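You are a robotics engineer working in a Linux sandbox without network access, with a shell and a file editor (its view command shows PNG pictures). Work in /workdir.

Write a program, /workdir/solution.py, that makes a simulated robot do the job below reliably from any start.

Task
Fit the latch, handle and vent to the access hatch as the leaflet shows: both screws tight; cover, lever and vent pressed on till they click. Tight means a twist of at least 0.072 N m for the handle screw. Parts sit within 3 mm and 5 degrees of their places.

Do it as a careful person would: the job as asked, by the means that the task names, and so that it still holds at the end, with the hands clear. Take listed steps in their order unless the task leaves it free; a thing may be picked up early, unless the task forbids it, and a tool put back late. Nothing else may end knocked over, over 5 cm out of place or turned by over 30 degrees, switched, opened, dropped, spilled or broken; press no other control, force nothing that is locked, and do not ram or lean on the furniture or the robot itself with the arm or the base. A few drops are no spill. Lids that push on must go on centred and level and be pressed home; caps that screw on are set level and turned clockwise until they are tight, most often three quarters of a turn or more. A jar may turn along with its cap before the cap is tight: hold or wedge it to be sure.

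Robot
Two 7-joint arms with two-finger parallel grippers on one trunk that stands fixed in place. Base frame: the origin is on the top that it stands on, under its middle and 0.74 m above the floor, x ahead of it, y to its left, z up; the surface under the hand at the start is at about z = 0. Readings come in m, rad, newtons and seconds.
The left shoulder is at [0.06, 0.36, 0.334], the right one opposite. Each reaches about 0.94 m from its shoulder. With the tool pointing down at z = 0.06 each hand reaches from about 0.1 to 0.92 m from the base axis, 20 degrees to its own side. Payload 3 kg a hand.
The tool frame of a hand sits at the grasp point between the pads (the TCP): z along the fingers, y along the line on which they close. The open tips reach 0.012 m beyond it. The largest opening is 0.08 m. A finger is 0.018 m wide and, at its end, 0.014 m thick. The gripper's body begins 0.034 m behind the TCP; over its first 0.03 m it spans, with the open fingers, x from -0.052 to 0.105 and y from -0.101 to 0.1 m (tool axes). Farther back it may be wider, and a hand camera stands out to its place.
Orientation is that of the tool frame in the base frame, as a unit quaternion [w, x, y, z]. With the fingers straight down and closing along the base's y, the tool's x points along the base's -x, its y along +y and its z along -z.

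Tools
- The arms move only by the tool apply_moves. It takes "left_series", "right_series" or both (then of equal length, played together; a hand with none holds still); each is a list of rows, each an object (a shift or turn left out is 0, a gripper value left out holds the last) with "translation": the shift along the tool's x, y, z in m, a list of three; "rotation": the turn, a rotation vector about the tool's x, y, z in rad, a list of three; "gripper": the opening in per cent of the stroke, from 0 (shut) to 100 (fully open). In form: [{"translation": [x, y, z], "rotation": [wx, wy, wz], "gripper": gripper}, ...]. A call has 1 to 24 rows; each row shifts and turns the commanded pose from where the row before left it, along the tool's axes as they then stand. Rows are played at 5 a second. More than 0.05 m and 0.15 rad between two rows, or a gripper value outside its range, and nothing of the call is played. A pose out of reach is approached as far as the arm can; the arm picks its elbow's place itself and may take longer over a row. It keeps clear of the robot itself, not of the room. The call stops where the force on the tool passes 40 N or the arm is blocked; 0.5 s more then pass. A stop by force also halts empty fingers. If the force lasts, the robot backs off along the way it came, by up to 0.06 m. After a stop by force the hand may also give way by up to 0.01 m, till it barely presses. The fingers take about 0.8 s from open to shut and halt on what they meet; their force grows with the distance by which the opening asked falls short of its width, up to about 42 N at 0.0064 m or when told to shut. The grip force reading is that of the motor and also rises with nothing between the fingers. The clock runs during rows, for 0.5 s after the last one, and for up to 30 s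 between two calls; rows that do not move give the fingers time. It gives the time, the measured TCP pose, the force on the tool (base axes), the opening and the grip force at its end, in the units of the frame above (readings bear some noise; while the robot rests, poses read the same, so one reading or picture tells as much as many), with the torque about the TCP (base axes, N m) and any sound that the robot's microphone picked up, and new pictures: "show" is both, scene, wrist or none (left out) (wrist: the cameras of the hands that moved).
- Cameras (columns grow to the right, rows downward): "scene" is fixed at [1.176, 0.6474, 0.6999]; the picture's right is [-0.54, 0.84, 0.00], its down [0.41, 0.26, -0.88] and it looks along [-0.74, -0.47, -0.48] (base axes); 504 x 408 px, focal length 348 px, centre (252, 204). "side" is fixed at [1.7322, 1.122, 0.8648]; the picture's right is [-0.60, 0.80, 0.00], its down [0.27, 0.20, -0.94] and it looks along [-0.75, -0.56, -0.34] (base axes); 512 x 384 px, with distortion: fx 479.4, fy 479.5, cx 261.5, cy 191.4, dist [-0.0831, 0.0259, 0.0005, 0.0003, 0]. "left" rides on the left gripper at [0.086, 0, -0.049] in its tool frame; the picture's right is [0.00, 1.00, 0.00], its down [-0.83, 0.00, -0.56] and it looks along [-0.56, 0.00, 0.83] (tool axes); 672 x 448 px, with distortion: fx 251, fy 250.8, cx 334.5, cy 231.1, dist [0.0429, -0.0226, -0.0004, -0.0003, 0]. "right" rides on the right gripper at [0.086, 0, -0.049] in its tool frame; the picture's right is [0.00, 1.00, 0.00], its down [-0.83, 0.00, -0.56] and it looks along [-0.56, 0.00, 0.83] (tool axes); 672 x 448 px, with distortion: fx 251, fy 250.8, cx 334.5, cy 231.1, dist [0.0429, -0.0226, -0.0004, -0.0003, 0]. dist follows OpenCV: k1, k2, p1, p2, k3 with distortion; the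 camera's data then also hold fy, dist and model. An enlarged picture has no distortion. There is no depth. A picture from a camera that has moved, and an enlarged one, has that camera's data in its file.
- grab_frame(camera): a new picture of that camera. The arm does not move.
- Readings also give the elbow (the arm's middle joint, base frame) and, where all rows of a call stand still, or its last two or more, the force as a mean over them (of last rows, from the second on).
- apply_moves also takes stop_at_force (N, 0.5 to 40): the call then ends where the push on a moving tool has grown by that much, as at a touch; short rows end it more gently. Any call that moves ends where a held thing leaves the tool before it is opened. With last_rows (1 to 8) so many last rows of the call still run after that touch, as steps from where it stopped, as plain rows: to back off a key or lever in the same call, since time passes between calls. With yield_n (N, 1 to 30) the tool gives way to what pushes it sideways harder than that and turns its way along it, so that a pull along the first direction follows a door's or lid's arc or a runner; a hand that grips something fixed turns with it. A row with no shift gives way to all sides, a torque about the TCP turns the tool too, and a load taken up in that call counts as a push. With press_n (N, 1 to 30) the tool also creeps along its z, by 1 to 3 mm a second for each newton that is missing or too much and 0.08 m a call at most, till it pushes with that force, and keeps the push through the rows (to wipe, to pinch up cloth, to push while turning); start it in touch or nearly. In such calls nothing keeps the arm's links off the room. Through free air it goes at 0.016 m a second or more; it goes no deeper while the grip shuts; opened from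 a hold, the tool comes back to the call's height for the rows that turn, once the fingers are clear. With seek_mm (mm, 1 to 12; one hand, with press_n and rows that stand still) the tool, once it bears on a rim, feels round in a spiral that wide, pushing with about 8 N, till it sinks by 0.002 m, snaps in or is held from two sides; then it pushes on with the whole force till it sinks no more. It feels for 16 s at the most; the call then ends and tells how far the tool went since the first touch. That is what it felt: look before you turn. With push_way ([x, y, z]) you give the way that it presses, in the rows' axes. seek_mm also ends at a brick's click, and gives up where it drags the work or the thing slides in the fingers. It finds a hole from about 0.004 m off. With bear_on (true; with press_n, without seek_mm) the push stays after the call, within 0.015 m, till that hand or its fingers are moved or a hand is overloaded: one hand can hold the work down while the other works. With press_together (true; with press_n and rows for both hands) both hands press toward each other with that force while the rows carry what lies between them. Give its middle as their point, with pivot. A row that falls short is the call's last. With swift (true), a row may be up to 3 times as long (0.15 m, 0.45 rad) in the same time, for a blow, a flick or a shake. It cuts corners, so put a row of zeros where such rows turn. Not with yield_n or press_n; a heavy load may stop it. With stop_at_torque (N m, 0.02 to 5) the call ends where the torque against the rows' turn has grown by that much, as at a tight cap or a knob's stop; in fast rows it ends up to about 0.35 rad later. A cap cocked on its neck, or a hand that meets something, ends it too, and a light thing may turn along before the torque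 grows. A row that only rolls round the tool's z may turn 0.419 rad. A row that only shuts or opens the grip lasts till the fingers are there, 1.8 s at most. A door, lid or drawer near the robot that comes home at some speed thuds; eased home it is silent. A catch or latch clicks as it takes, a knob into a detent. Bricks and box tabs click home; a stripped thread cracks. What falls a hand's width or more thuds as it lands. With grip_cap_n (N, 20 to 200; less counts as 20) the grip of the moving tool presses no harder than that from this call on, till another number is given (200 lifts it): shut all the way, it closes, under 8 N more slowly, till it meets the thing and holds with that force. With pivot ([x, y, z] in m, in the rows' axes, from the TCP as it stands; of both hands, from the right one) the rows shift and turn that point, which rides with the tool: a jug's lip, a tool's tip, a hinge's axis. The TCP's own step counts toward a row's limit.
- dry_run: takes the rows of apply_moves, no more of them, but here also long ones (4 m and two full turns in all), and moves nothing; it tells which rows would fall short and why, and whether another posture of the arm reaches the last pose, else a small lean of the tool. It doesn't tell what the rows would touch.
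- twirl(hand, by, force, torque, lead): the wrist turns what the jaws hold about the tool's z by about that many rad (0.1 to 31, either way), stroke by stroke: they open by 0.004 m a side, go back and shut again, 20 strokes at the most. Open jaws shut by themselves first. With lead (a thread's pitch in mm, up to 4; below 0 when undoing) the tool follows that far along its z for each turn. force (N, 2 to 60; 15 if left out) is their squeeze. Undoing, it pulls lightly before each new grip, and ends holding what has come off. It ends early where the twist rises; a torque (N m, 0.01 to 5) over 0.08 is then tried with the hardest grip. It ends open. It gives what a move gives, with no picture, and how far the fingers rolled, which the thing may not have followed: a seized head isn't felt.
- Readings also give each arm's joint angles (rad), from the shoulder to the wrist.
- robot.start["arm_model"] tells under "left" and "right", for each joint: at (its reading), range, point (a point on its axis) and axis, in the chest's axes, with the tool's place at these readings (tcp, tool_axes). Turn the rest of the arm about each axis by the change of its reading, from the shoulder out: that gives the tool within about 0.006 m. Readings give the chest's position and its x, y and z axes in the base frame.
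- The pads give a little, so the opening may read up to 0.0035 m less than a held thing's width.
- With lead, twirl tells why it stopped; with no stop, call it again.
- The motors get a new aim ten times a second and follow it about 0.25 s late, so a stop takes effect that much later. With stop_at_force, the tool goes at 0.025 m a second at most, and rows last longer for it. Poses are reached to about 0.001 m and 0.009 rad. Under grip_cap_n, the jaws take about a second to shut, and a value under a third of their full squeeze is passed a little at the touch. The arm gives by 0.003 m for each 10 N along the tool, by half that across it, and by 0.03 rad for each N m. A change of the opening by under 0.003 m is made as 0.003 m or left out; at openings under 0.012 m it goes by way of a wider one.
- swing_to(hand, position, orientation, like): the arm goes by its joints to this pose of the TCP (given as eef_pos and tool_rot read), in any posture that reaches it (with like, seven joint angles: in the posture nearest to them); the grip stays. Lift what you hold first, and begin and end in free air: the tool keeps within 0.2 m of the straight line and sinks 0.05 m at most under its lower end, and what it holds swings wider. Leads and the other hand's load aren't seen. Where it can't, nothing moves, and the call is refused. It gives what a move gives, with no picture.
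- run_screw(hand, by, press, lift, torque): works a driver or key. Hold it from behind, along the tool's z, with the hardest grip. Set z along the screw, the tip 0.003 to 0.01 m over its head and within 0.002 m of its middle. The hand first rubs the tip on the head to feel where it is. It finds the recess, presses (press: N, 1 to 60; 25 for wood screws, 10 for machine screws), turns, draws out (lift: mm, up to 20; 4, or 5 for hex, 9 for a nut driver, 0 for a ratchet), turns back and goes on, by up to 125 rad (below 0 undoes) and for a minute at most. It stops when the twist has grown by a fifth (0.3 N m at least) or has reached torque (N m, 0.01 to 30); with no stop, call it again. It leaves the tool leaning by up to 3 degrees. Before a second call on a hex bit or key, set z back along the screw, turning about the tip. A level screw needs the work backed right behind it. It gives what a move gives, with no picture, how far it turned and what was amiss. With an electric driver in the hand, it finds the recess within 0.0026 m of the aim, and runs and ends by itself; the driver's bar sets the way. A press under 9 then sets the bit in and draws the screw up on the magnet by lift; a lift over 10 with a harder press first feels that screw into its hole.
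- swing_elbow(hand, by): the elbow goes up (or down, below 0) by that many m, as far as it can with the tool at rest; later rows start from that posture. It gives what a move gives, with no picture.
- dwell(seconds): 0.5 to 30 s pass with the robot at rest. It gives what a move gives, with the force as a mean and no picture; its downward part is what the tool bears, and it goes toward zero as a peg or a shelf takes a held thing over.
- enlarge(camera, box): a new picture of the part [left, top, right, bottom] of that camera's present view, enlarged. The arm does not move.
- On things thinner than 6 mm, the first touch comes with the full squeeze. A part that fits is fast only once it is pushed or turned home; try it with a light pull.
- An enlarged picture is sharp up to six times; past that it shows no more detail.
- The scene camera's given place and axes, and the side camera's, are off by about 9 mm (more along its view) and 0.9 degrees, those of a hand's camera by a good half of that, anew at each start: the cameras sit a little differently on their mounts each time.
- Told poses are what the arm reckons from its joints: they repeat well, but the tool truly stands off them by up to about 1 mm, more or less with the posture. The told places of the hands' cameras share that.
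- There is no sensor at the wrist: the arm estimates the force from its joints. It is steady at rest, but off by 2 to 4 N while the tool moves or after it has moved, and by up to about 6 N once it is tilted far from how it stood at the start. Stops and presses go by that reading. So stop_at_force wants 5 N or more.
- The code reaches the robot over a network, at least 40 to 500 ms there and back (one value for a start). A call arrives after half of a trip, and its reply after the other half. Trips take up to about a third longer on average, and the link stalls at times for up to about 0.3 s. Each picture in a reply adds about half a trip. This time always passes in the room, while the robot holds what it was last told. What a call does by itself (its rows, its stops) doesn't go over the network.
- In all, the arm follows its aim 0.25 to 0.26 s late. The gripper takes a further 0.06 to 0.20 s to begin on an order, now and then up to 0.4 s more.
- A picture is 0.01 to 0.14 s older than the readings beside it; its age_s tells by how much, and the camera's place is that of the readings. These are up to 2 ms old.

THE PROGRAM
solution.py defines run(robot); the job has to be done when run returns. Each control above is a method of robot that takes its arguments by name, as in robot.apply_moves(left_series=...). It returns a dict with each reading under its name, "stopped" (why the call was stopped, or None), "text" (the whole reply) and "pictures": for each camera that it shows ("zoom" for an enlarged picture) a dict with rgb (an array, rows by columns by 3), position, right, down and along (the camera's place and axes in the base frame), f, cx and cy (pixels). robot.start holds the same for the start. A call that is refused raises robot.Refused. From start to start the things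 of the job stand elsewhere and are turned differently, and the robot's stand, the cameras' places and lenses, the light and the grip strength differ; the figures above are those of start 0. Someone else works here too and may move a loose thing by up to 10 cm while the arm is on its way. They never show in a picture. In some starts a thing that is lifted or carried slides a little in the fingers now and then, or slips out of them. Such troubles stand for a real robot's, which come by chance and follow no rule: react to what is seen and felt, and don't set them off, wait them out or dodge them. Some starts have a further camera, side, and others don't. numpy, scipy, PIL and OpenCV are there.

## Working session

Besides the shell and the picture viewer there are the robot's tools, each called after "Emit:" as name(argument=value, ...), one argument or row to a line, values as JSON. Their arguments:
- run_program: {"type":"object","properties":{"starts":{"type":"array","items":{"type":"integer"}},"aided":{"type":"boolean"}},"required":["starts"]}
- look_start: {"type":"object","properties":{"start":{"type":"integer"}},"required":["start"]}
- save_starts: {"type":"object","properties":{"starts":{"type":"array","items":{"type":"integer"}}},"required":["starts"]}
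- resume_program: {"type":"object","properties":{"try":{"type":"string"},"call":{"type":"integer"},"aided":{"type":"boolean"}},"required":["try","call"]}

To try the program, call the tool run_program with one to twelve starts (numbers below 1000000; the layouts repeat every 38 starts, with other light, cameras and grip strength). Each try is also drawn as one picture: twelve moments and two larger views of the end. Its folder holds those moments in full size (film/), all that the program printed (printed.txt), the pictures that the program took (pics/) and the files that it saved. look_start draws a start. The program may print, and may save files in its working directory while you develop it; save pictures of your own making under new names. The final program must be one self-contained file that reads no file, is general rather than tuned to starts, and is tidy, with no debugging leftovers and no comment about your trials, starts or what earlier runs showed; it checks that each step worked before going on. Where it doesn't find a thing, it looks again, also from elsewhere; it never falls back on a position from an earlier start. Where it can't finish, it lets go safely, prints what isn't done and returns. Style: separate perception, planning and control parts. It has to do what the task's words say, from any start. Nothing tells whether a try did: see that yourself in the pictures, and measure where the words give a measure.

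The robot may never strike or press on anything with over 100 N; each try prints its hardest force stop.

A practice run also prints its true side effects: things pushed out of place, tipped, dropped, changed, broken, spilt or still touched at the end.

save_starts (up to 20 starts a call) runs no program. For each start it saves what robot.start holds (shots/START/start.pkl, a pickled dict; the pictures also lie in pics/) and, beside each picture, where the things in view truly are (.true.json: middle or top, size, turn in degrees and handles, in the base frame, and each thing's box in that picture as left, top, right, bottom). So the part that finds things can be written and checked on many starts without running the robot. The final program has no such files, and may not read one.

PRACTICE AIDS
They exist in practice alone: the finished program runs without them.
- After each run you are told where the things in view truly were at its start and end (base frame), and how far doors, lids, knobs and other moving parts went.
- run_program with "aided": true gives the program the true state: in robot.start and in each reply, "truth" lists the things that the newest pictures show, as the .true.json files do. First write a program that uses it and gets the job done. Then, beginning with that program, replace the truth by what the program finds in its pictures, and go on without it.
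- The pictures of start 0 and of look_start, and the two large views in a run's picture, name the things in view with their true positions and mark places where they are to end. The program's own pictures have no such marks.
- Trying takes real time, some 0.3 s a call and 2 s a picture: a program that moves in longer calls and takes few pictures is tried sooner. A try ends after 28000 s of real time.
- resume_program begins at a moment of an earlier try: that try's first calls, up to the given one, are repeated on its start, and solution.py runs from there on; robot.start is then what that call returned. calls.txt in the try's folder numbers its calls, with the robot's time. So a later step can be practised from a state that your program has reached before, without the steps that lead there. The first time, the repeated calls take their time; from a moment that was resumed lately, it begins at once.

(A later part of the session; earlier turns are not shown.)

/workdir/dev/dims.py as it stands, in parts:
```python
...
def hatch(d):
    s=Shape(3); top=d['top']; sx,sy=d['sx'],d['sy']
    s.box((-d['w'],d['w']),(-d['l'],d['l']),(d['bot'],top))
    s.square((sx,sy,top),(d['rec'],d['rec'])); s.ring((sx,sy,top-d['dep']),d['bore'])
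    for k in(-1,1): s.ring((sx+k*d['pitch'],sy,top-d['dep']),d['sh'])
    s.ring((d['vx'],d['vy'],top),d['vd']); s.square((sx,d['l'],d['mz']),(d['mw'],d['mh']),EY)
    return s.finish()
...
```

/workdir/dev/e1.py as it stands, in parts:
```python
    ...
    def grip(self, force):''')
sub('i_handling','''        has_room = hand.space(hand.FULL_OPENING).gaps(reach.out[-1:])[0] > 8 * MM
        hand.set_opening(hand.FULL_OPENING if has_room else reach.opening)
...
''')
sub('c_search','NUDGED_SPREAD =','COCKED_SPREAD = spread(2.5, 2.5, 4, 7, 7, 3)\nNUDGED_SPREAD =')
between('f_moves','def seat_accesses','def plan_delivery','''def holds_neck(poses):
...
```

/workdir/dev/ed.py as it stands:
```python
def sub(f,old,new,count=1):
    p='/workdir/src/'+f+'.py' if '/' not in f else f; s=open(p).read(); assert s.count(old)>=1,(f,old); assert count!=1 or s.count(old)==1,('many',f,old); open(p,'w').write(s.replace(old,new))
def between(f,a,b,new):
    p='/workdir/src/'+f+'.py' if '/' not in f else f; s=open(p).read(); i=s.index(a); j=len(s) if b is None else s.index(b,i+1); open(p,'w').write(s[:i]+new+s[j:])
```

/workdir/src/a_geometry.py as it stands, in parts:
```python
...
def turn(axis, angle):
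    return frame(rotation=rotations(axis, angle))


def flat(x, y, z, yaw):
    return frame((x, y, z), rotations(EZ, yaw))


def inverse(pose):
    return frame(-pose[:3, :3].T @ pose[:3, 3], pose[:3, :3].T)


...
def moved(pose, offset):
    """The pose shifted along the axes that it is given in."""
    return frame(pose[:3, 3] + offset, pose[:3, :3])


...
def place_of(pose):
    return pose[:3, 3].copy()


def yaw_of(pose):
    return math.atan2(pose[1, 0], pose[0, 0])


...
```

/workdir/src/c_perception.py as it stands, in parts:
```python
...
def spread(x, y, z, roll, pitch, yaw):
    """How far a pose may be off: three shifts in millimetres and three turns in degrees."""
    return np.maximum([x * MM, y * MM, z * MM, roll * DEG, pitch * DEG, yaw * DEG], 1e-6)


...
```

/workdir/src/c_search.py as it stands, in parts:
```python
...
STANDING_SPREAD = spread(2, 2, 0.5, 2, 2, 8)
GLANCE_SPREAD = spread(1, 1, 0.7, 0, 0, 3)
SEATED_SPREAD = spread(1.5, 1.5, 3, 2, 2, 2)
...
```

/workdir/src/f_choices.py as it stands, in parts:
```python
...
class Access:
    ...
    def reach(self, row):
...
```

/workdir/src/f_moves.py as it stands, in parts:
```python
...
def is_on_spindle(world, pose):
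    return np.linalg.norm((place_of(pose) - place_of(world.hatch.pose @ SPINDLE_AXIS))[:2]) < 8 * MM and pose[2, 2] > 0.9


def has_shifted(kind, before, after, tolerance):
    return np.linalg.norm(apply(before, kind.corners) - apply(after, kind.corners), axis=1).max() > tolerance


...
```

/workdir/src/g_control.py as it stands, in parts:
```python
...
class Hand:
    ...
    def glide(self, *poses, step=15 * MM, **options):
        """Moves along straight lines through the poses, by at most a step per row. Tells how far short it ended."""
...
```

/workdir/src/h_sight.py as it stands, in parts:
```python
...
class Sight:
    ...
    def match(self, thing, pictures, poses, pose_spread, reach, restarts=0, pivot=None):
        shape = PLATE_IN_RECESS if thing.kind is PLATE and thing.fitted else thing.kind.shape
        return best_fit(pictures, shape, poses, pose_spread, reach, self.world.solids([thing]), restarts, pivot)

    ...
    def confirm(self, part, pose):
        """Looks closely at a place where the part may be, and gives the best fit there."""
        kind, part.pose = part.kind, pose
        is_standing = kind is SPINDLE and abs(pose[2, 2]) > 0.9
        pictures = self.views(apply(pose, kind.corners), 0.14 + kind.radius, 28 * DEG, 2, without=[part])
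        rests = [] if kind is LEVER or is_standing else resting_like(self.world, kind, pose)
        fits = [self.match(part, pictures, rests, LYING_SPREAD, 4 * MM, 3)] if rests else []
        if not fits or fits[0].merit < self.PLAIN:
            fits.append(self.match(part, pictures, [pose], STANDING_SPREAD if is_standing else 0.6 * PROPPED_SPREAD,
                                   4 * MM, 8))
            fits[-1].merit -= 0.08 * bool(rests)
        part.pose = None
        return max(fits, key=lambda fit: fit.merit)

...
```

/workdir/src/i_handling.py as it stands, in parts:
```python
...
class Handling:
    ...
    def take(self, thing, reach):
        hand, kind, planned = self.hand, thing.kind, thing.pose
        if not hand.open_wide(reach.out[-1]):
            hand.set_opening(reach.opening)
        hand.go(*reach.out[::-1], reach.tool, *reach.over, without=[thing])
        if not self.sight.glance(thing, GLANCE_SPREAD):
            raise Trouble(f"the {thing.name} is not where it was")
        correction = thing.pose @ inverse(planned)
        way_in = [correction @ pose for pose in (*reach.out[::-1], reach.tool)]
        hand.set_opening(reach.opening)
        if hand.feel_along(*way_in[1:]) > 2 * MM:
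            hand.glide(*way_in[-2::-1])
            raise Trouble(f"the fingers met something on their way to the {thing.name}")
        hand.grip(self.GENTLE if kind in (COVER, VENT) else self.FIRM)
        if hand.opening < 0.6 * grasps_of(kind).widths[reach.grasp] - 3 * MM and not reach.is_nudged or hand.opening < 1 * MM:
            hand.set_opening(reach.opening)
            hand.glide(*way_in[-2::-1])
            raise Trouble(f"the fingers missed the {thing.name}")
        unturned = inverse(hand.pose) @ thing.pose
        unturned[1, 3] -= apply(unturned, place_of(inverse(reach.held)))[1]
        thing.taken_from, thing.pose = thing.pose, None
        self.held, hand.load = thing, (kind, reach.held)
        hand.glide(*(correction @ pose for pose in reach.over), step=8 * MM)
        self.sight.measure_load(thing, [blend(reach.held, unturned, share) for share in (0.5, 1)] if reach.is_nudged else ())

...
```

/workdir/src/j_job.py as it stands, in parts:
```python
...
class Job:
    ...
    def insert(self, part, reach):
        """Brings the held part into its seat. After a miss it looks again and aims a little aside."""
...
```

```bash
cd /workdir; python3 - <<'E'
import sys; sys.path.insert(0,'dev')
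from ed import *
sub('f_moves','''def has_shifted(''','''def drooping_like(world, pose):
    """The pose near the given one in which the lever rests on the spindle before it is pressed on."""
    quarters = round(yaw_of(inverse(world.hatch.pose) @ pose) / (90 * DEG))
    return world.hatch.pose @ SPINDLE_AXIS @ flat(0, 0, 71 * MM, quarters * 90 * DEG) @ turn(EY, 6 * DEG)


def has_shifted(''')
sub('h_sight','''        if not fits or fits[0].merit < self.PLAIN:
''','''        if kind is LEVER and is_on_spindle(self.world, pose):
            rests = [drooping_like(self.world, pose)]
            fits = [self.match(part, pictures, rests, DROOPING_SPREAD, 3 * MM, 4, rests[0])]
            fits[0].merit += 0.1
        if not fits or fits[0].merit < self.PLAIN:
''')
sub('c_search','''GLANCE_SPREAD =''','''DROOPING_SPREAD = spread(1, 1, 1.5, 2, 2, 3)
GLANCE_SPREAD =''')
sub('i_handling','''        hand.glide(*(correction @ pose for pose in reach.over), step=8 * MM)
''','''        tool = way_in[-1]
        if kind is LEVER and is_on_spindle(self.world, thing.taken_from):
            # Askew, the lever would take the spindle along.
            tool = flat(*place_of(thing.taken_from), yaw_of(thing.taken_from)) @ inverse(reach.held)
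            hand.glide(tool, step=4 * MM)
        hand.glide(*(moved(tool, place_of(pose) - place_of(reach.tool)) for pose in reach.over), step=8 * MM)
''')
E
cat dev/exp.py
```

```text
from rig import *
def run(robot): go(robot)
```

Emit:
run_program(
  starts=[84,93],
)

```text
start 84: the program ran to its end; ended at 1131 s after 639 calls; force stops 0; side effects: hatch rack power is still touched; picture: runs/031_start84/film.png
truly, at the start (base frame, m): access hatch middle [0.523, -0.445, 0.029], turned 137.0 degrees; tubular latch middle [0.683, -0.353, 0.009], turned 28.0 degrees; square spindle middle [0.405, -0.176, 0.04], turned 135.0 degrees; spring cassette middle [0.64, -0.633, 0.005], turned -139.0 degrees; inner rose plate middle [0.721, -0.505, 0.005], turned -154.0 degrees; handle screw middle [0.371, -0.222, 0.003], turned -88.0 degrees; handle screw middle [0.647, -0.279, 0.003], turned 74.0 degrees; rose cover middle [0.769, -0.43, 0.008], turned 120.0 degrees; lever handle middle [0.45, -0.082, 0.01], turned -31.0 degrees; round vent middle [0.834, -0.518, 0.011], turned -73.0 degrees; electric cross screwdriver middle [0.342, -0.284, 0.159], turned 135.0 degrees; access hatch leaflet middle [0.364, -0.595, 0.203], turned 135.0 degrees; way bar (green end pushed in: it drives in; red: o middle [0.346, -0.281, 0.108], slid to 0.005 (shut -0.005, open 0.005); heating manifold leaflet middle [0.206, -0.745, 0.203], turned -45.0 degrees
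truly, at the end (base frame, m): access hatch middle [0.501, -0.421, 0.029], turned 121.0 degrees; tubular latch middle [0.53, -0.331, 0.031], turned 121.0 degrees; square spindle middle [0.507, -0.344, 0.054], turned 30.0 degrees; spring cassette middle [0.506, -0.345, 0.045], turned -120.0 degrees; inner rose plate middle [0.505, -0.346, 0.057], turned -59.0 degrees; handle screw middle [0.655, -0.574, 0.003], turned -21.0 degrees; rose cover middle [0.769, -0.43, 0.008], turned 120.0 degrees; lever handle middle [0.45, -0.082, 0.01], turned -31.0 degrees; round vent middle [0.834, -0.518, 0.011], turned -73.0 degrees; electric cross screwdriver middle [0.504, -0.475, 0.219], turned 90.0 degrees; electric cross screwdriver shaft middle [0.504, -0.415, 0.135], turned to -11939.1 degrees (shut 0.0, open 360.0); access hatch leaflet middle [0.358, -0.602, 0.203], turned 136.0 degrees; heating manifold leaflet middle [0.206, -0.745, 0.203], turned -45.0 degrees; trim sleeve middle [0.778, -0.749, 0.021], turned 135.0 degrees
truly, parts that move: way bar (green end pushed in: it drives in; red: o slides from -5 (shut) to 5 (open) mm: 5 at the start, 5 to 5 on the way, 5 at the end; electric cross screwdriver shaft turns from 0 (shut) to 360 (open) degrees: -0 at the start, -11939.1 to -0 on the way, -11939.1 at the end
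T fit the rose plate: the plate slipped out of the fingers.
T fit the second screw: the screw slipped out of the fingers.
T tighten the screws: the rose plate is not where it was.
T tighten the screws: a screw is not tight.
T tighten the screws: the arm did not get to where it was sent.
T tighten the screws: the driver can't be got to its holder.
T tighten the screws: the driver can't be got to its holder.
T tighten the screws: the driver can't be got to its holder.
T tighten the screws: the driver can't be got to its holder.
GAVE UP tighten the screws
T get clear: the driver can't be got to its holder.
T get clear: the driver can't be got to its holder.
T get clear: the driver can't be got to its holder.
T get clear: the driver can't be got to its holder.
T get clear: the driver can't be got to its holder.
T get clear: the driver can't be got to its holder.
T get clear: the driver can't be got to its holder.
END real 2008 calls 639 t 1130.0

start 93: the program ran to its end; ended at 846 s after 509 calls; force stops 0; side effects: none; picture: runs/031_start93/film.png
truly, at the start (base frame, m): access hatch middle [0.528, 0.11, 0.029], turned 180.0 degrees; tubular latch middle [0.714, 0.084, 0.009], turned 24.0 degrees; square spindle middle [0.261, 0.212, 0.04], turned 180.0 degrees; spring cassette middle [0.788, 0.037, 0.005], turned 146.0 degrees; inner rose plate middle [0.814, 0.191, 0.005], turned 171.0 degrees; handle screw middle [0.308, 0.248, 0.003], turned -110.0 degrees; rose cover middle [0.701, 0.192, 0.008], turned 94.0 degrees; lever handle middle [0.39, 0.296, 0.01], turned -104.0 degrees; round vent middle [0.551, 0.276, 0.011], turned -118.0 degrees; access hatch leaflet middle [0.528, -0.114, 0.203], turned 180.0 degrees; electric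 cross screwdriver middle [0.293, 0.091, 0.159], turned 180.0 degrees; way bar (green end pushed in: it drives in; red: o middle [0.293, 0.096, 0.108], slid to 0.005 (shut -0.005, open 0.005); electric cross screwdriver shaft middle [0.293, 0.09, 0.055], turned to -0.0 degrees (shut 0.0, open 360.0); heating manifold leaflet middle [0.522, -0.331, 0.203], turned 0.0 degrees
truly, at the end (base frame, m): access hatch middle [0.526, 0.111, 0.029], turned -180.0 degrees; tubular latch middle [0.464, 0.179, 0.031], turned -180.0 degrees; square spindle middle [0.465, 0.154, 0.054], turned -180.0 degrees; spring cassette middle [0.465, 0.153, 0.045], turned 146.0 degrees; inner rose plate middle [0.464, 0.152, 0.056], turned -179.0 degrees; rose cover middle [0.464, 0.153, 0.062], turned 90.0 degrees; lever handle middle [0.464, 0.102, 0.091], turned -180.0 degrees; round vent middle [0.588, 0.094, 0.053], turned -144.0 degrees; access hatch leaflet middle [0.528, -0.114, 0.203], turned 180.0 degrees; electric cross screwdriver middle [0.29, 0.089, 0.159], turned -179.0 degrees; trim sleeve middle [0.93, 0.07, 0.021], turned 180.0 degrees; flow knob middle [0.93, 0.16, 0.013], turned 180.0 degrees; knob insert middle [0.93, 0.24, 0.008], turned 180.0 degrees; heating manifold leaflet middle [0.522, -0.331, 0.203], turned 0.0 degrees; diverter cartridge middle [1.005, 0.051, 0.034], turned 180.0 degrees; retaining nut middle [1.005, 0.125, 0.007], turned 180.0 degrees
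truly, parts that move: way bar (green end pushed in: it drives in; red: o slides from -5 (shut) to 5 (open) mm: 5 at the start, 5 to 5 on the way, 5 at the end; electric cross screwdriver shaft turns from 0 (shut) to 360 (open) degrees: -0 at the start, -4622.4 to -0 on the way, -4622.4 at the end
T fit the first screw: the first screw has slid in the fingers.
T fit the first screw: the first screw is 3.3 mm beside its seat, 3.9 mm out of it and 1
END real 1055 calls 505 t 845.2
```

```bash
cd /workdir; awk '/STEP 5/,/STEP 6/' runs/031_start93/log.txt | cut -c1-170; awk '/STEP 9/,0' runs/031_start93/log.txt | cut -c1-170
```

```text
STEP 5 fit the first screw real 293
  #166 t285 37 confirm screw s0.78 sh1.00 d [1.1 0.4 0.1][0.1 -0.0 -2.0]
  #166 t285 TAKE first screw lean 23 open 17  tcp [9.5 0.0 2.0]
  #168 t296 38 glance screw s0.87 sh1.00 d [-0.0 0.0 0.4][0.0 -0.0 -0.1]
  #173 t306 39 measure_load screw s0.88 sh0.74 d [3.4 0.8 -0.0][-0.5 2.7 0.0]
  #173 t306 40 measure_load screw s0.88 sh0.75 d [4.7 0.1 2.6][-0.8 46.8 -0.4]
  #173 t306 gap 8.0
  #176 t310 41 measure_load screw s0.87 sh0.73 d [2.9 0.7 -0.0][-0.7 -0.9 -0.0]
  #176 t310 42 measure_load screw s0.87 sh0.75 d [4.8 0.1 2.7][-0.5 48.9 -0.3]
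  #178 t314 LETGO first screw lean 26 F [-1.3 0.3 -0.2] at [53.0 54.5 60.5][-104.0 -28.6 -114.9]
  #185 t323 43 confirm screw s0.75 sh1.00 d [-1.3 0.5 -0.1][-0.0 0.0 1.7]
  #185 t323 TAKE first screw lean 46 open 17  tcp [8.7 0.0 5.6]
  #188 t328 44 glance screw s0.89 sh1.00 d [0.7 0.7 -0.3][-0.0 0.0 -0.2]
  #193 t336 45 measure_load screw s0.88 sh0.73 d [3.8 0.7 -0.1][0.2 0.3 0.3]
  #193 t336 46 measure_load screw s0.89 sh0.74 d [5.4 0.0 0.8][-0.2 47.7 0.2]
  #193 t336 gap 7.9
  #196 t342 47 measure_load screw s0.78 sh0.75 d [5.0 0.8 -0.2][-0.3 3.8 -0.1]
  #196 t342 48 measure_load screw s0.90 sh0.79 d [6.0 -0.2 0.0][-1.0 58.7 0.1]
  #197 t342 49 refit_hatch plate s0.68 sh0.36 d [0.8 -0.5 -0.0][0.0 -0.0 -0.2]
Trouble while trying to fit the first screw: the first screw has slid in the fingers.
  #201 t349 50 locate_hatch hatch s0.89 sh0.78 d [0.3 0.5 0.0][0.0 0.0 0.3]
  #203 t353 51 measure_load screw s0.83 sh0.79 d [3.0 0.7 0.0][-0.6 0.0 0.4]
  #203 t353 52 measure_load screw s0.83 sh0.78 d [5.4 0.0 -0.5][0.1 48.1 -0.1]
  #204 t353 53 refit_hatch plate s0.87 sh0.79 d [-0.3 -0.2 0.0][0.0 -0.0 0.1]
  #206 t355 54 measure_load screw s0.87 sh0.79 d [3.0 0.6 -0.0][0.1 0.3 -0.1]
  #206 t355 55 measure_load screw s0.87 sh0.79 d [5.4 0.0 -0.5][0.0 48.0 -0.0]
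  #207 t355 56 refit_hatch plate s0.89 sh0.64 d [0.0 0.4 0.0][0.0 -0.0 -0.1]
  #211 t360 57 measure_load screw s0.87 sh0.79 d [3.0 0.6 0.0][0.1 0.1 -0.1]
  #211 t360 58 measure_load screw s0.87 sh0.79 d [5.4 0.0 -0.5][0.1 48.0 -0.0]
  #212 t362 LETGO first screw lean 23 F [-0.4 0.0 -0.3] at [-81.9 37.4 77.0][0.2 0.1 -134.9]
  #219 t372 59 refit_hatch plate s0.87 sh0.45 d [-0.2 -0.4 -0.0][-0.0 0.0 0.0]
  #219 t372 60 inspect screw s0.65 sh0.78 d [-0.0 -0.4 1.5][2.0 -2.3 -0.0]
  #219 t372 61 inspect screw s0.75 sh0.70 d [1.1 1.1 3.6][10.3 -12.1 -0.1]
Trouble while trying to fit the first screw: the first screw is 3.3 mm beside its seat, 3.9 mm out of it and 16 degrees askew.
  #223 t378 62 locate_hatch hatch s0.92 sh0.80 d [0.4 0.3 0.0][-0.0 0.0 -0.1]
  #248 t414 63 review screw s0.73 sh0.70 d [-0.4 -0.9 0.1][-0.0 -0.0 -1.8]
  #248 t414 64 review screw s0.71 sh1.00 d [0.0 -0.3 -0.0][0.1 -0.1 -0.6]
  #248 t414 65 review cover s0.75 sh1.00 d [-0.5 0.3 -0.1][-0.0 0.2 -0.0]
  #248 t414 66 review lever s0.78 sh1.00 d [0.1 -0.1 -0.1][0.2 0.5 -0.1]
  #248 t414 67 review vent s0.88 sh1.00 d [-0.5 -0.1 0.1][0.1 0.1 -0.1]
  #252 t418 68 refit_hatch plate s0.83 sh0.42 d [-0.4 -0.3 0.0][0.0 0.0 -0.1]
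  #252 t418 69 inspect screw s0.79 sh0.73 d [1.6 0.8 5.2][9.6 -10.4 0.1]
  #256 t424 70 confirm screw s0.51 sh0.23 d [1.6 0.3 0.1][-0.1 0.1 17.4]
  #256 t424 71 confirm screw s0.74 sh0.78 d [-0.8 0.2 -1.2][1.2 4.6 -0.2]
  #256 t424 TAKE first screw lean 5 open 17  tcp [2.2 -0.0 11.0]
  #258 t429 72 glance screw s0.69 sh0.85 d [-0.1 0.1 0.3][0.0 -0.0 0.3]
  #263 t438 73 measure_load screw s0.83 sh0.78 d [2.4 0.3 -0.3][0.4 4.4 -0.6]
  #263 t438 74 measure_load screw s0.93 sh0.80 d [5.4 0.2 -2.7][1.7 54.6 -0.9]
  #263 t438 gap 7.9
  #265 t440 75 measure_load screw s0.95 sh0.80 d [3.0 0.6 -0.0][0.0 0.2 -0.1]
  #265 t440 76 measure_load screw s0.95 sh0.79 d [4.7 -0.0 -2.7][-0.0 47.9 -0.0]
  #266 t440 77 refit_hatch plate s0.88 sh0.68 d [-1.1 0.8 -0.0][-0.0 0.0 0.1]
  #268 t442 78 measure_load screw s0.91 sh0.80 d [3.0 0.6 0.1][0.0 -0.3 -0.1]
  #268 t442 79 measure_load screw s0.90 sh0.80 d [5.2 -0.1 -3.2][0.2 53.8 -0.2]
  #269 t442 80 refit_hatch plate s0.77 sh0.53 d [-0.3 0.1 -0.0][0.0 0.0 0.1]
  #273 t447 81 measure_load screw s0.90 sh0.80 d [3.0 0.6 0.0][-0.0 -0.0 0.0]
  #273 t447 82 measure_load screw s0.90 sh0.80 d [4.7 0.0 -2.6][0.0 48.0 -0.0]
  #274 t449 LETGO first screw lean 5 F [0.3 -0.5 -0.4] at [-81.0 37.7 76.3][-0.2 -0.1 -149.8]
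  #281 t458 83 refit_hatch plate s0.83 sh0.66 d [0.2 -0.2 -0.0][-0.0 0.0 0.4]
  #281 t458 84 inspect screw s0.75 sh0.79 d [-0.1 0.5 3.2][3.8 1.8 0.2]
 ck 6 call 281
STEP 6 fit the second screw real 501
STEP 9 fit the lever real 892
  #419 t713 131 confirm lever s0.77 sh1.00 d [0.5 0.0 0.2][-0.1 0.3 0.1]
  #419 t713 TAKE lever lean 44 open 28  tcp [0.0 -6.7 10.4]
  #422 t722 132 glance lever s0.80 sh0.66 d [-0.3 0.2 1.0][-0.0 0.0 -0.1]
  #427 t733 133 measure_load lever s0.74 sh0.45 d [-1.3 0.2 -0.2][-0.6 0.2 0.0]
  #427 t733 gap 17.2
  #430 t740 134 measure_load lever s0.75 sh0.45 d [-0.6 0.1 0.4][0.2 -0.1 0.2]
  #431 t740 135 refit_hatch cover s0.79 sh0.94 d [0.5 0.4 -0.0][0.0 0.0 0.1]
  #433 t741 136 measure_load lever s0.75 sh0.44 d [-0.5 0.1 0.3][0.5 -0.1 0.8]
  #434 t741 137 refit_hatch cover s0.61 sh0.93 d [0.3 -0.9 0.0][0.0 0.0 0.0]
  #436 t745 REPLY row 7 (left hand): touch as was asked; the commanded pose no  z 84.6 F [-2.8 0.6 -0.5]
  #436 t745 LETGO lever lean 45 F [-2.8 0.6 -0.5] at [-62.4 37.9 75.6][-0.0 -0.2 -179.9]
  #445 t760 138 confirm lever s0.64 sh1.00 d [-0.4 -0.9 -0.7][2.9 0.1 0.1]
  #445 t760 TAKE lever lean 3 open 28  tcp [-0.4 0.0 21.0]
  #447 t764 139 glance lever s0.69 sh0.83 d [0.4 0.6 0.1][-0.0 -0.0 0.0]
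  #453 t774 140 measure_load lever s0.77 sh0.75 d [-0.7 0.0 -0.3][-1.6 -0.4 0.5]
  #453 t774 gap 20.0
  #455 t777 141 measure_load lever s0.75 sh0.75 d [-0.0 0.1 -0.1][-0.2 -0.7 -0.1]
  #456 t777 142 refit_hatch cover s0.97 sh0.17 d [-1.5 0.5 -0.0][-0.0 0.0 -0.0]
  #458 t778 143 measure_load lever s0.74 sh0.75 d [-0.1 0.1 0.1][-0.3 0.0 -0.0]
  #459 t778 144 refit_hatch cover s0.93 sh0.18 d [0.3 0.1 -0.0][0.0 0.0 -0.0]
  #462 t785 REPLY row 12 (left hand): touch as was asked; the commanded pose n heard: snap z 89.7 F [-1.4 1.3 -2.1]
  #463 t786 LETGO lever lean 9 F [-0.1 0.5 -3.8] at [-61.5 38.4 69.0][0.4 -0.1 -90.0]
  #470 t795 145 refit_hatch cover s0.82 sh0.70 d [-0.0 -0.6 -0.0][0.0 -0.0 -0.0]
  #470 t795 146 inspect lever s0.62 sh1.00 d [-0.1 0.1 -0.6][-0.1 0.0 -0.0]
  #470 t795 147 inspect lever s0.62 sh1.00 d [-0.1 0.1 -0.6][-0.2 0.0 -0.0]
 ck 10 call 470
STEP 10 fit the vent real 998
  #474 t802 148 confirm vent s0.90 sh1.00 d [0.6 -0.1 0.0][-0.2 0.0 -1.0]
  #474 t802 TAKE vent lean 0 open 66  tcp [0.0 0.0 24.1]
  #476 t804 149 glance vent s0.90 sh1.00 d [-0.1 -0.2 0.3][-0.0 0.0 -0.4]
  #481 t813 150 measure_load vent s0.83 sh0.95 d [-0.5 0.2 0.2][-0.1 -0.7 -0.0]
  #481 t813 gap 56.3
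  #483 t815 151 measure_load vent s0.81 sh0.95 d [-0.1 -0.0 0.0][0.1 -0.1 0.0]
  #484 t815 152 refit_hatch hatch s0.94 sh0.18 d [0.3 -0.2 0.0][-0.0 -0.0 0.1]
  #486 t817 153 measure_load vent s0.83 sh0.95 d [0.0 -0.0 0.0][0.1 0.0 0.0]
  #487 t817 154 refit_hatch hatch s0.98 sh0.15 d [0.1 -0.1 0.0][-0.0 -0.0 0.0]
  #489 t820 REPLY row 4 (left hand): touch as was asked; the commanded pose no  z 76.9 F [-0.1 0.3 -0.1]
  #491 t822 LETGO vent lean 1 F [-3.1 0.0 -0.1] at [61.9 -22.1 44.6][-0.2 -0.2 -30.0]
  #497 t834 REPLY row 9 (left hand): touch as was asked; the commanded pose no  z 76.8 F [-0.9 1.0 1.5]
  #498 t837 REPLY row 14 (left hand): touch as was asked; the commanded pose n heard: snap z 75.7 F [-0.3 -0.4 2.2]
  #505 t845 155 refit_hatch hatch s0.99 sh0.11 d [0.1 0.5 -0.0][0.0 0.0 0.0]
  #505 t845 156 inspect vent s0.91 sh0.92 d [-0.3 -0.3 -1.0][-0.1 0.1 0.1]
 ck 11 call 505
END real 1055 calls 505 t 845.2
```

View /workdir/runs/031_start93/film.png

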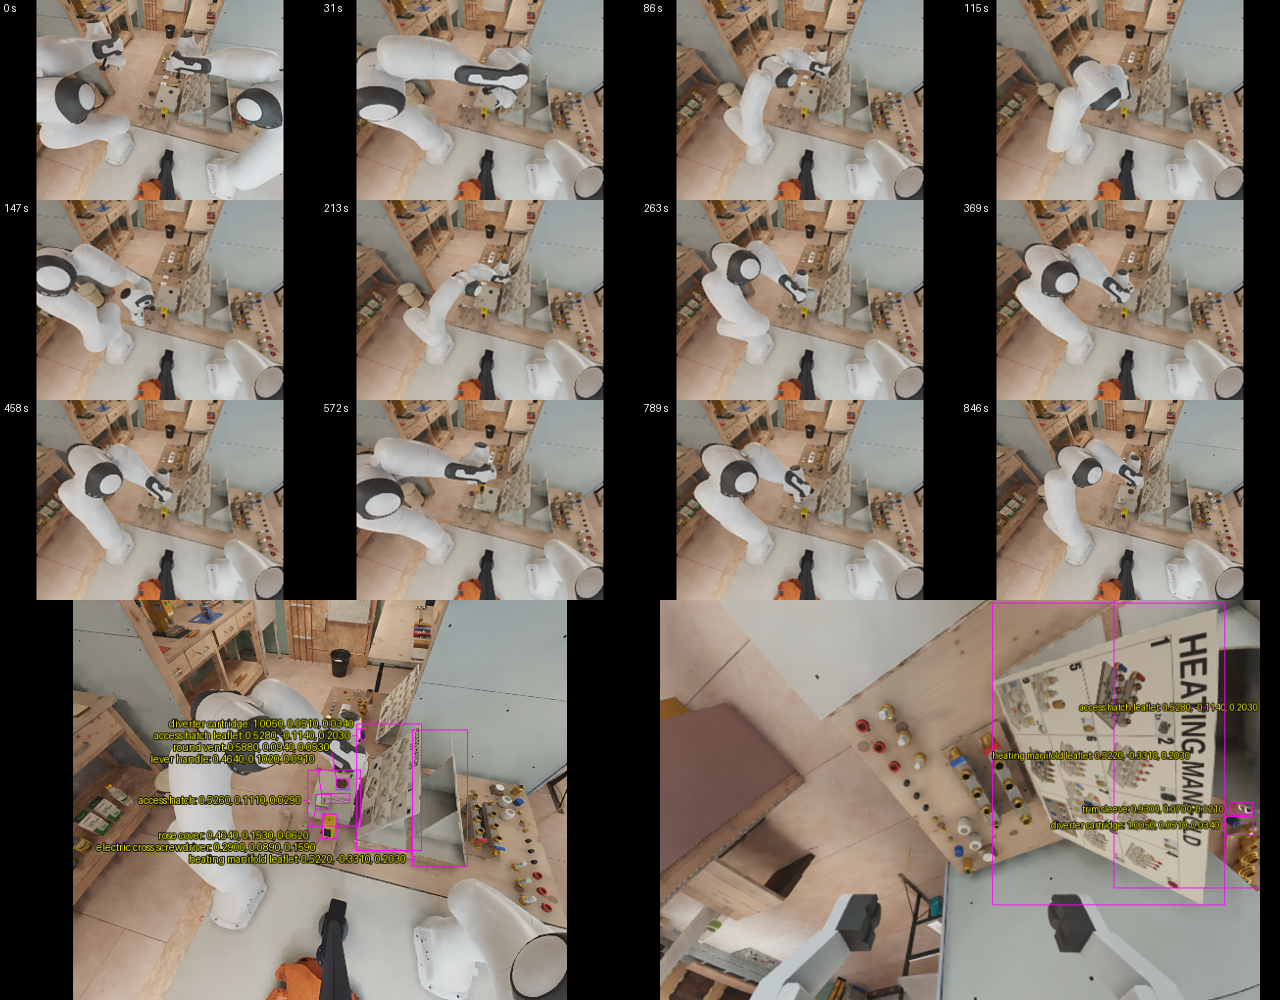

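```bash
cd /workdir; cut -c1-190 runs/031_start84/log.txt | head -190
```

```text
STEP 0 find the hatch and the parts real 0
  #44 t61 SURVEY right mount [-0.8 -2.6 0.9][0.5 -0.4 0.7] missing []
 ck 1 call 44
STEP 1 fit the latch real 71
  #49 t79 1 confirm latch s0.94 sh1.00 d [-0.8 0.6 0.0][0.2 -0.1 -0.1]
  #49 t79 TAKE latch lean 0 open 28  tcp [0.0 43.0 23.5]
  #51 t81 2 glance latch s0.93 sh1.00 d [-0.1 0.3 -0.4][0.0 0.0 0.0]
  #56 t90 3 measure_load latch s0.92 sh0.91 d [-0.4 -0.0 0.1][-0.2 0.0 0.2]
  #56 t90 gap 19.4
  #59 t94 4 measure_load latch s0.88 sh0.91 d [0.4 -0.0 0.2][-0.6 2.5 -0.2]
  #60 t94 5 refit_hatch hatch s0.95 sh0.08 d [-0.7 0.4 0.0][-0.0 -0.0 -0.0]
  #62 t96 6 measure_load latch s0.87 sh0.91 d [-0.1 -0.0 0.1][-0.1 -0.1 -0.0]
  #63 t96 7 refit_hatch hatch s0.97 sh0.06 d [0.2 -0.1 0.0][0.0 0.0 0.0]
  #65 t102 LETGO latch lean 3 F [0.7 2.2 0.1] at [-62.2 64.8 23.9][-0.2 0.2 0.1]
  #76 t118 8 refit_hatch hatch s0.87 sh0.32 d [0.6 -0.0 0.0][-0.0 -0.0 0.1]
  #76 t118 9 inspect latch s0.89 sh0.58 d [-0.2 -0.6 -0.4][-0.9 0.4 0.3]
 ck 2 call 76
STEP 2 fit the spindle real 125
  #80 t122 10 confirm spindle s0.77 sh0.78 d [-0.2 0.3 0.3][0.1 -0.1 -3.6]
  #80 t122 TAKE spindle lean 22 open 16  tcp [0.0 1.1 29.8]
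  #82 t126 11 glance spindle s0.89 sh0.82 d [1.7 1.8 1.0][-0.0 -0.0 0.8]
  #87 t134 12 measure_load spindle s0.92 sh0.76 d [0.8 -0.1 0.4][-0.0 1.6 -0.2]
  #87 t134 gap 7.4
  #89 t136 13 measure_load spindle s0.92 sh0.75 d [1.0 0.0 -0.1][0.0 1.5 -0.0]
  #90 t136 14 refit_hatch hatch s0.94 sh0.51 d [-0.0 -0.7 -0.0][-0.0 0.0 -0.0]
  #92 t138 15 measure_load spindle s0.88 sh0.75 d [0.2 0.0 -0.1][0.0 0.6 0.1]
  #93 t138 16 refit_hatch hatch s0.90 sh0.46 d [0.1 -0.0 -0.0][-0.0 0.0 -0.0]
  #95 t142 REPLY row 9 (right hand): touch as was asked; the commanded pose n  z 107.5 F [1.0 0.9 2.0]
  #97 t144 REPLY row 3 (right hand): touch as was asked; the commanded pose n  z 107.5 F [0.5 1.0 1.6]
  #99 t145 17 measure_load spindle s0.95 sh0.74 d [-2.0 0.1 0.2][-0.2 -3.2 0.2]
  #100 t145 18 refit_hatch hatch s0.89 sh0.46 d [-0.1 0.0 -0.0][-0.0 0.0 -0.0]
  #102 t150 LETGO spindle lean 23 F [-2.1 1.8 5.8] at [-62.0 37.8 55.0][-0.2 0.3 -90.0]
  #109 t160 19 refit_hatch hatch s0.93 sh0.32 d [-0.5 0.5 -0.0][-0.0 0.0 0.1]
  #109 t160 20 inspect spindle s0.91 sh0.62 d [-1.4 -0.1 1.7][-0.3 0.3 1.0]
 ck 3 call 109
STEP 3 fit the cassette real 178
  #114 t167 21 confirm cassette s0.84 sh1.00 d [0.2 1.1 -0.0][-0.0 0.0 -0.7]
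  #114 t167 TAKE cassette lean 8 open 32  tcp [1.6 0.4 17.1]
  #117 t175 22 glance cassette s0.92 sh1.00 d [-0.9 -0.1 -0.5][-0.0 -0.0 -0.5]
  #122 t186 23 measure_load cassette s0.98 sh0.79 d [-0.6 -0.1 -0.6][-0.0 0.6 0.1]
  #122 t186 gap 22.7
  #124 t188 24 measure_load cassette s0.92 sh0.79 d [0.0 -0.0 -0.0][0.0 0.1 -0.0]
  #125 t188 25 refit_hatch hatch s0.91 sh0.32 d [0.5 -0.1 -0.0][-0.0 -0.0 0.0]
  #127 t190 26 measure_load cassette s0.92 sh0.79 d [0.0 -0.0 -0.0][0.0 0.0 -0.0]
  #128 t190 27 refit_hatch hatch s0.89 sh0.33 d [-0.1 0.2 -0.0][-0.0 -0.0 0.0]
  #130 t194 LETGO cassette lean 8 F [-0.4 1.5 1.2] at [-62.1 37.9 52.8][-0.0 0.1 29.9]
  #137 t203 28 refit_hatch hatch s0.97 sh0.31 d [-0.4 -0.2 -0.0][-0.0 0.0 -0.0]
  #137 t203 29 inspect cassette s0.73 sh0.70 d [-1.3 0.6 -1.0][0.4 1.2 -0.3]
 ck 4 call 137
STEP 4 fit the rose plate real 226
  #141 t209 30 confirm plate s0.92 sh1.00 d [-0.0 0.6 0.1][0.0 -0.1 -0.0]
  #141 t209 TAKE rose plate lean 7 open 60  tcp [0.0 -1.5 16.5]
  #143 t212 31 glance plate s0.93 sh1.00 d [0.3 -0.4 0.5][-0.0 -0.0 0.1]
  #147 t222 REPLY row 11 (right hand): the held thing left the tool; the comma  z 92.2 F [-0.5 2.5 -2.2]
Trouble while trying to fit the rose plate: the plate slipped out of the fingers.
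  #152 t229 32 locate_hatch hatch s0.96 sh1.00 d [0.2 -0.5 -0.0][-0.0 0.0 0.0]
  #156 t235 33 confirm plate s0.93 sh1.00 d [-0.0 -0.2 0.1][-0.1 -0.1 -0.2]
  #156 t235 TAKE rose plate lean 7 open 60  tcp [0.0 -1.5 16.5]
  #158 t237 34 glance plate s0.93 sh1.00 d [0.4 -0.4 0.4][-0.0 -0.0 0.0]
  #163 t247 35 measure_load plate s0.89 sh0.90 d [-0.7 0.1 0.9][-0.0 0.0 -0.1]
  #163 t247 gap 51.3
  #165 t250 36 measure_load plate s0.85 sh0.89 d [-0.0 0.1 0.0][0.0 -0.1 -0.0]
  #166 t250 37 refit_hatch hatch s0.93 sh0.38 d [0.2 1.0 -0.0][0.0 -0.0 0.0]
  #168 t251 38 measure_load plate s0.86 sh0.89 d [0.0 0.0 0.0][-0.0 -0.0 0.0]
  #169 t251 39 refit_hatch hatch s0.92 sh0.28 d [0.1 -0.1 -0.0][0.0 -0.0 0.0]
  #171 t255 LETGO rose plate lean 8 F [-0.1 3.4 2.8] at [-62.1 37.9 52.4][0.2 0.1 179.9]
  #178 t264 40 refit_hatch hatch s0.82 sh0.27 d [-0.4 -0.6 0.0][0.0 -0.0 0.0]
  #178 t264 41 inspect plate s0.81 sh0.78 d [0.3 -0.4 -0.1][-0.3 -0.1 0.0]
 ck 5 call 178
STEP 5 fit the first screw real 284
  #182 t269 42 confirm screw s0.81 sh1.00 d [-0.1 0.7 -0.0][-0.0 0.2 0.6]
  #182 t269 TAKE first screw lean 1 open 17  tcp [8.3 -0.0 2.8]
  #184 t278 43 glance screw s0.80 sh1.00 d [0.0 -0.3 -0.4][-0.0 0.0 -0.1]
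  #189 t288 44 measure_load screw s0.92 sh0.73 d [3.7 0.7 -0.1][-0.8 -0.4 -0.7]
  #189 t288 45 measure_load screw s0.92 sh0.73 d [3.5 0.0 4.1][-0.0 48.1 -0.0]
  #189 t288 gap 7.7
  #191 t292 46 measure_load screw s0.94 sh0.73 d [3.0 0.6 -0.1][-0.0 0.0 -0.1]
  #191 t292 47 measure_load screw s0.94 sh0.73 d [3.5 -0.0 4.1][0.0 48.1 0.1]
  #193 t295 LETGO first screw lean 0 F [-0.3 1.6 3.3] at [72.9 47.6 61.1][103.2 -27.9 116.2]
  #200 t304 48 confirm screw s0.74 sh1.00 d [-0.0 -0.7 -0.1][-0.1 -0.0 0.1]
  #200 t304 TAKE first screw lean 46 open 17  tcp [8.7 -0.0 5.6]
  #203 t310 49 glance screw s0.88 sh1.00 d [0.5 -0.6 -0.9][-0.0 -0.0 -0.2]
  #208 t317 50 measure_load screw s0.80 sh0.71 d [3.9 0.6 -0.2][0.1 4.6 -0.1]
  #208 t317 51 measure_load screw s0.89 sh0.74 d [5.9 -0.1 -0.3][0.0 53.3 -0.0]
  #208 t317 gap 7.7
  #211 t323 52 measure_load screw s0.91 sh0.76 d [3.2 0.6 -0.2][-0.3 1.9 -0.1]
  #211 t323 53 measure_load screw s0.91 sh0.76 d [5.5 -0.0 -0.8][-0.0 48.5 0.0]
  #212 t323 54 refit_hatch plate s0.81 sh0.55 d [0.6 -1.3 -0.0][0.0 -0.0 -0.1]
  #214 t325 55 measure_load screw s0.90 sh0.74 d [2.8 0.6 0.1][0.4 -2.0 -0.2]
  #214 t325 56 measure_load screw s0.90 sh0.74 d [5.4 0.0 -0.5][-0.0 48.0 -0.0]
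  #215 t325 57 refit_hatch plate s0.83 sh0.44 d [-0.4 0.4 -0.0][0.0 0.0 -0.0]
  #219 t329 58 measure_load screw s0.89 sh0.75 d [3.0 0.6 -0.0][0.2 0.2 0.1]
  #219 t329 59 measure_load screw s0.89 sh0.74 d [5.4 -0.0 -0.5][-0.2 47.9 0.1]
  #220 t331 LETGO first screw lean 27 F [-0.6 1.8 1.6] at [-81.8 37.7 76.3][-0.3 -0.1 -0.1]
  #227 t340 60 refit_hatch plate s0.85 sh0.72 d [0.1 0.5 -0.0][-0.0 0.0 0.0]
  #227 t340 61 inspect screw s0.78 sh0.77 d [-0.2 0.4 4.0][-0.1 1.0 0.2]
 ck 6 call 227
STEP 6 fit the second screw real 370
  #232 t346 62 confirm screw s0.86 sh1.00 d [1.1 0.1 0.0][0.2 0.0 -0.1]
  #232 t346 TAKE second screw lean 31 open 31 nudged tcp [9.4 0.0 3.2]
  #235 t365 63 glance screw s0.91 sh1.00 d [-0.1 1.2 0.3][0.0 -0.0 -0.3]
  #240 t375 64 measure_load screw s0.87 sh0.55 d [3.0 2.0 -0.5][-21.2 1.0 -0.6]
  #240 t375 65 measure_load screw s0.88 sh0.54 d [4.8 0.2 1.5][-1.9 47.4 -1.2]
  #240 t375 gap 7.7
  #242 t379 66 measure_load screw s0.87 sh0.54 d [3.0 0.8 -0.1][-1.8 0.3 0.1]
  #242 t379 67 measure_load screw s0.87 sh0.55 d [4.8 0.0 1.5][-0.1 47.9 -0.4]
  #244 t383 LETGO second screw lean 32 F [0.4 1.3 0.4] at [54.0 49.8 60.2][-118.5 -2.4 -133.8]
  #251 t391 68 confirm screw s0.86 sh1.00 d [-0.3 0.1 -0.1][-0.1 -0.1 1.2]
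  #251 t391 TAKE second screw lean 46 open 17  tcp [8.7 -0.0 5.6]
  #254 t398 69 glance screw s0.82 sh1.00 d [0.5 -0.4 -1.2][-0.0 -0.0 0.0]
  #259 t405 70 measure_load screw s0.83 sh0.72 d [3.8 0.5 -0.4][0.2 6.2 -0.2]
  #259 t405 71 measure_load screw s0.89 sh0.74 d [5.8 0.0 -0.4][-0.0 51.4 -0.0]
  #259 t405 gap 7.7
  #261 t410 REPLY stopped (right hand): the held thing left the tool; the comm  z 135.5 F [-1.2 2.4 -0.2]
Trouble while trying to fit the second screw: the screw slipped out of the fingers.
  #266 t417 72 locate_hatch hatch s0.90 sh0.82 d [0.0 0.2 0.0][-0.0 -0.0 0.0]
  #270 t422 73 refit_hatch plate s0.87 sh0.49 d [-0.2 0.1 0.0][0.0 -0.0 0.2]
  #270 t422 74 inspect screw s0.82 sh0.47 d [-0.3 -0.4 -3.9][-0.3 2.2 -0.1]
  #274 t427 75 refit_hatch plate s0.87 sh0.49 d [-0.1 0.1 0.0][0.0 -0.0 0.0]
  #274 t427 76 inspect screw s0.84 sh0.45 d [-0.4 -0.5 -4.2][-0.5 3.6 -0.2]
 ck 7 call 274
STEP 7 tighten the screws real 468
  #278 t436 77 take_driver driver s0.91 sh0.77 d [0.2 0.3 0.4][-0.3 0.7 80.1]
  #278 t436 TAKE driver lean 1 open 62  tcp [0.0 0.0 195.0]
  #281 t439 78 glance driver s0.95 sh0.91 d [0.2 -0.3 -0.1][0.0 -0.0 -0.0]
  #286 t448 79 measure_load driver s0.95 sh0.90 d [-1.1 -0.9 -1.1][0.5 -0.2 0.2]
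  #286 t448 gap 41.9
  #288 t450 80 measure_load driver s0.89 sh0.90 d [0.0 0.0 -0.2][-0.0 -0.1 -0.0]
  #290 t451 81 glance screw s0.87 sh0.87 d [0.6 -0.6 0.0][-0.1 -0.3 0.0]
  #291 t451 82 measure_load driver s0.87 sh0.90 d [-0.0 0.0 -0.0][-0.0 -0.0 -0.0]
  #293 t452 83 glance screw s0.92 sh0.60 d [-0.2 -0.1 0.1][-0.4 -0.3 0.0]
  #295 t478 REPLY the twist has grown heard: click | turned: 0.0 z 256.7 F [0.2 1.3 -5.5]
  #296 t480 REPLY  heard: click z 304.5 F [-0.7 3.3 -5.0]
  #298 t481 84 measure_load driver s0.94 sh0.90 d [-0.2 0.2 -0.1][-0.1 -0.1 -0.1]
  #300 t482 85 glance screw s0.28 sh0.42 d [-1.2 0.8 0.0][-0.0 -0.0 0.0]
  #303 t484 86 measure_load driver s0.93 sh0.90 d [0.1 -0.0 -0.0][-0.0 0.0 -0.1]
  #305 t485 87 glance screw s0.28 sh0.42 d [-1.0 1.0 0.0][0.0 -0.0 -0.0]
  #308 t487 88 measure_load driver s0.93 sh0.90 d [-0.1 0.1 -0.0][-0.0 -0.0 -0.0]
  #310 t488 89 glance screw s0.26 sh0.43 d [-0.7 1.2 0.0][0.1 -0.1 -0.0]
  #312 t490 90 measure_load driver s0.93 sh0.90 d [0.0 -0.0 -0.0][0.0 0.0 0.0]
  #315 t492 91 measure_load driver s0.95 sh0.90 d [0.0 -0.1 -0.0][0.1 0.0 0.1]
  #317 t498 REPLY row 18 (right hand): touch as was asked; the commanded pose   z 200.3 F [0.0 2.6 -1.0]
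  #317 t498 LETGO driver lean 0 F [0.0 2.6 -1.0] at [-241.4 -8.5 6.6][0.1 0.4 -2.5]
  #325 t509 92 refit_hatch plate s0.18 sh0.77 d [0.5 3.6 0.0][-0.0 0.0 -0.1]
Trouble while trying to tighten the screws: the rose plate is not where it was.
  #329 t515 93 locate_hatch hatch s0.10 sh0.83 d [-5.0 2.4 0.0][-0.0 0.0 0.4]
  #341 t530 94 locate_hatch hatch s0.89 sh0.82 d [0.3 0.0 -0.0][-0.0 -0.0 0.0]
  #345 t541 95 take_driver driver s0.90 sh0.77 d [0.6 -0.5 0.3][0.3 0.9 80.3]
  #345 t541 TAKE driver lean 1 open 62  tcp [0.0 0.0 195.0]
  #348 t544 96 glance driver s0.96 sh0.90 d [0.2 0.2 0.1][-0.0 -0.0 -0.1]
  #353 t553 97 measure_load driver s0.95 sh0.91 d [0.1 -0.1 0.0][0.0 -0.0 0.1]
  #353 t553 gap 41.9
  #356 t556 98 measure_load driver s0.93 sh0.91 d [0.0 0.0 -0.0][-0.0 -0.0 -0.0]
  #358 t557 99 glance screw s0.79 sh0.54 d [-0.1 -0.3 0.0][0.2 0.3 -0.0]
  #359 t557 100 measure_load driver s0.92 sh0.91 d [0.0 -0.0 0.1][0.0 0.0 0.1]
  #361 t558 101 glance screw s0.75 sh0.38 d [0.1 0.1 -0.0][-0.1 -0.1 0.0]
  #363 t588 REPLY it turns freely and follows no thread turned: 0.0 z 241.5 F [0.5 1.5 -3.7]
  #366 t590 102 measure_load driver s0.93 sh0.91 d [-0.4 0.1 0.1][-0.0 -0.3 0.0]
  #368 t591 103 glance screw s0.24 sh0.51 d [-0.2 2.3 0.1][0.3 0.1 -0.0]
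  #371 t593 104 measure_load driver s0.93 sh0.91 d [-0.4 -0.2 0.0][0.1 -0.2 0.1]
  #373 t594 105 glance screw s0.22 sh0.51 d [-2.5 -0.7 0.0][0.0 -0.1 -0.0]
  #375 t595 106 measure_load driver s0.93 sh0.91 d [-0.1 0.1 0.1][-0.0 -0.0 -0.0]
  #378 t598 107 measure_load driver s0.95 sh0.91 d [0.0 -0.1 -0.0][0.0 -0.0 -0.0]
  #380 t604 LETGO driver lean 0 F [1.0 2.7 -0.1] at [-215.1 -46.3 6.6][-0.0 0.1 8.4]
  #387 t614 108 refit_hatch plate s0.87 sh0.49 d [2.8 -3.6 -0.0][0.0 0.0 0.0]
  #387 t614 109 inspect screw s0.84 sh0.78 d [0.1 0.3 -0.3][-0.7 -0.4 -0.1]
  #391 t619 110 refit_hatch plate s0.85 sh0.60 d [0.2 -0.1 -0.0][-0.0 -0.0 0.1]
  #391 t619 111 inspect screw s0.29 sh0.78 d [0.5 0.8 0.7][1.3 0.3 0.0]
  #391 t619 112 inspect screw s0.83 sh0.45 d [-0.3 -0.3 -4.1][-1.2 2.6 -0.3]
Trouble while trying to tighten the screws: a screw is not tight.
  #395 t626 113 locate_hatch hatch s0.88 sh0.85 d [-0.4 0.3 -0.0][-0.0 0.0 -0.3]
  #420 t659 114 review cover s0.79 sh1.00 d [-0.3 0.1 0.0][0.0 0.1 0.0]
  #420 t659 115 review lever s0.66 sh1.00 d [0.2 -0.7 -0.0][0.1 -0.0 -0.1]
  #420 t659 116 review vent s0.94 sh1.00 d [-0.2 -0.0 0.0][-0.1 0.0 0.1]
  #424 t666 117 take_driver driver s0.90 sh0.76 d [0.2 -0.4 0.4][0.0 0.2 80.2]
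  #424 t666 TAKE driver lean 0 open 62  tcp [0.0 0.0 195.0]
  #427 t670 118 glance driver s0.96 sh0.90 d [0.2 -0.1 -0.0][-0.0 -0.0 -0.2]
  #432 t679 119 measure_load driver s0.95 sh0.90 d [-0.6 -0.3 -1.0][0.1 -0.1 -0.1]
  #432 t679 gap 42.1
  #435 t682 120 measure_load driver s0.94 sh0.90 d [-0.0 -0.0 -0.1][0.0 -0.1 0.1]
  #437 t684 121 glance screw s0.80 sh0.54 d [0.3 -0.4 0.0][0.2 0.4 -0.0]
  #438 t684 122 measure_load driver s0.93 sh0.90 d [0.0 0.0 0.0][-0.0 0.0 0.1]
  #440 t685 123 glance screw s0.79 sh0.34 d [-0.1 -0.2 -0.0][0.0 -0.1 0.0]
  #442 t769 REPLY  turned: 0.0 z 234.1 F [0.6 0.6 -6.0]
  #445 t772 124 measure_load driver s0.93 sh0.90 d [-6.0 0.2 0.1][-0.1 -3.1 0.1]
  #447 t773 125 glance screw s0.54 sh0.53 d [-0.8 -0.6 -0.0][0.0 -0.1 -0.0]
  #448 t773 126 measure_load driver s0.93 sh0.90 d [-0.7 -0.1 -0.1][0.1 -0.4 0.1]
  #450 t774 127 glance screw s0.43 sh0.49 d [-1.3 -2.1 -0.0][0.3 0.0 -0.0]
  #453 t776 128 measure_load driver s0.93 sh0.90 d [-0.6 0.0 0.0][-0.0 -0.3 -0.1]
  #455 t777 129 glance screw s0.48 sh0.59 d [-0.2 -1.8 -0.0][-0.2 -0.4 0.0]
```

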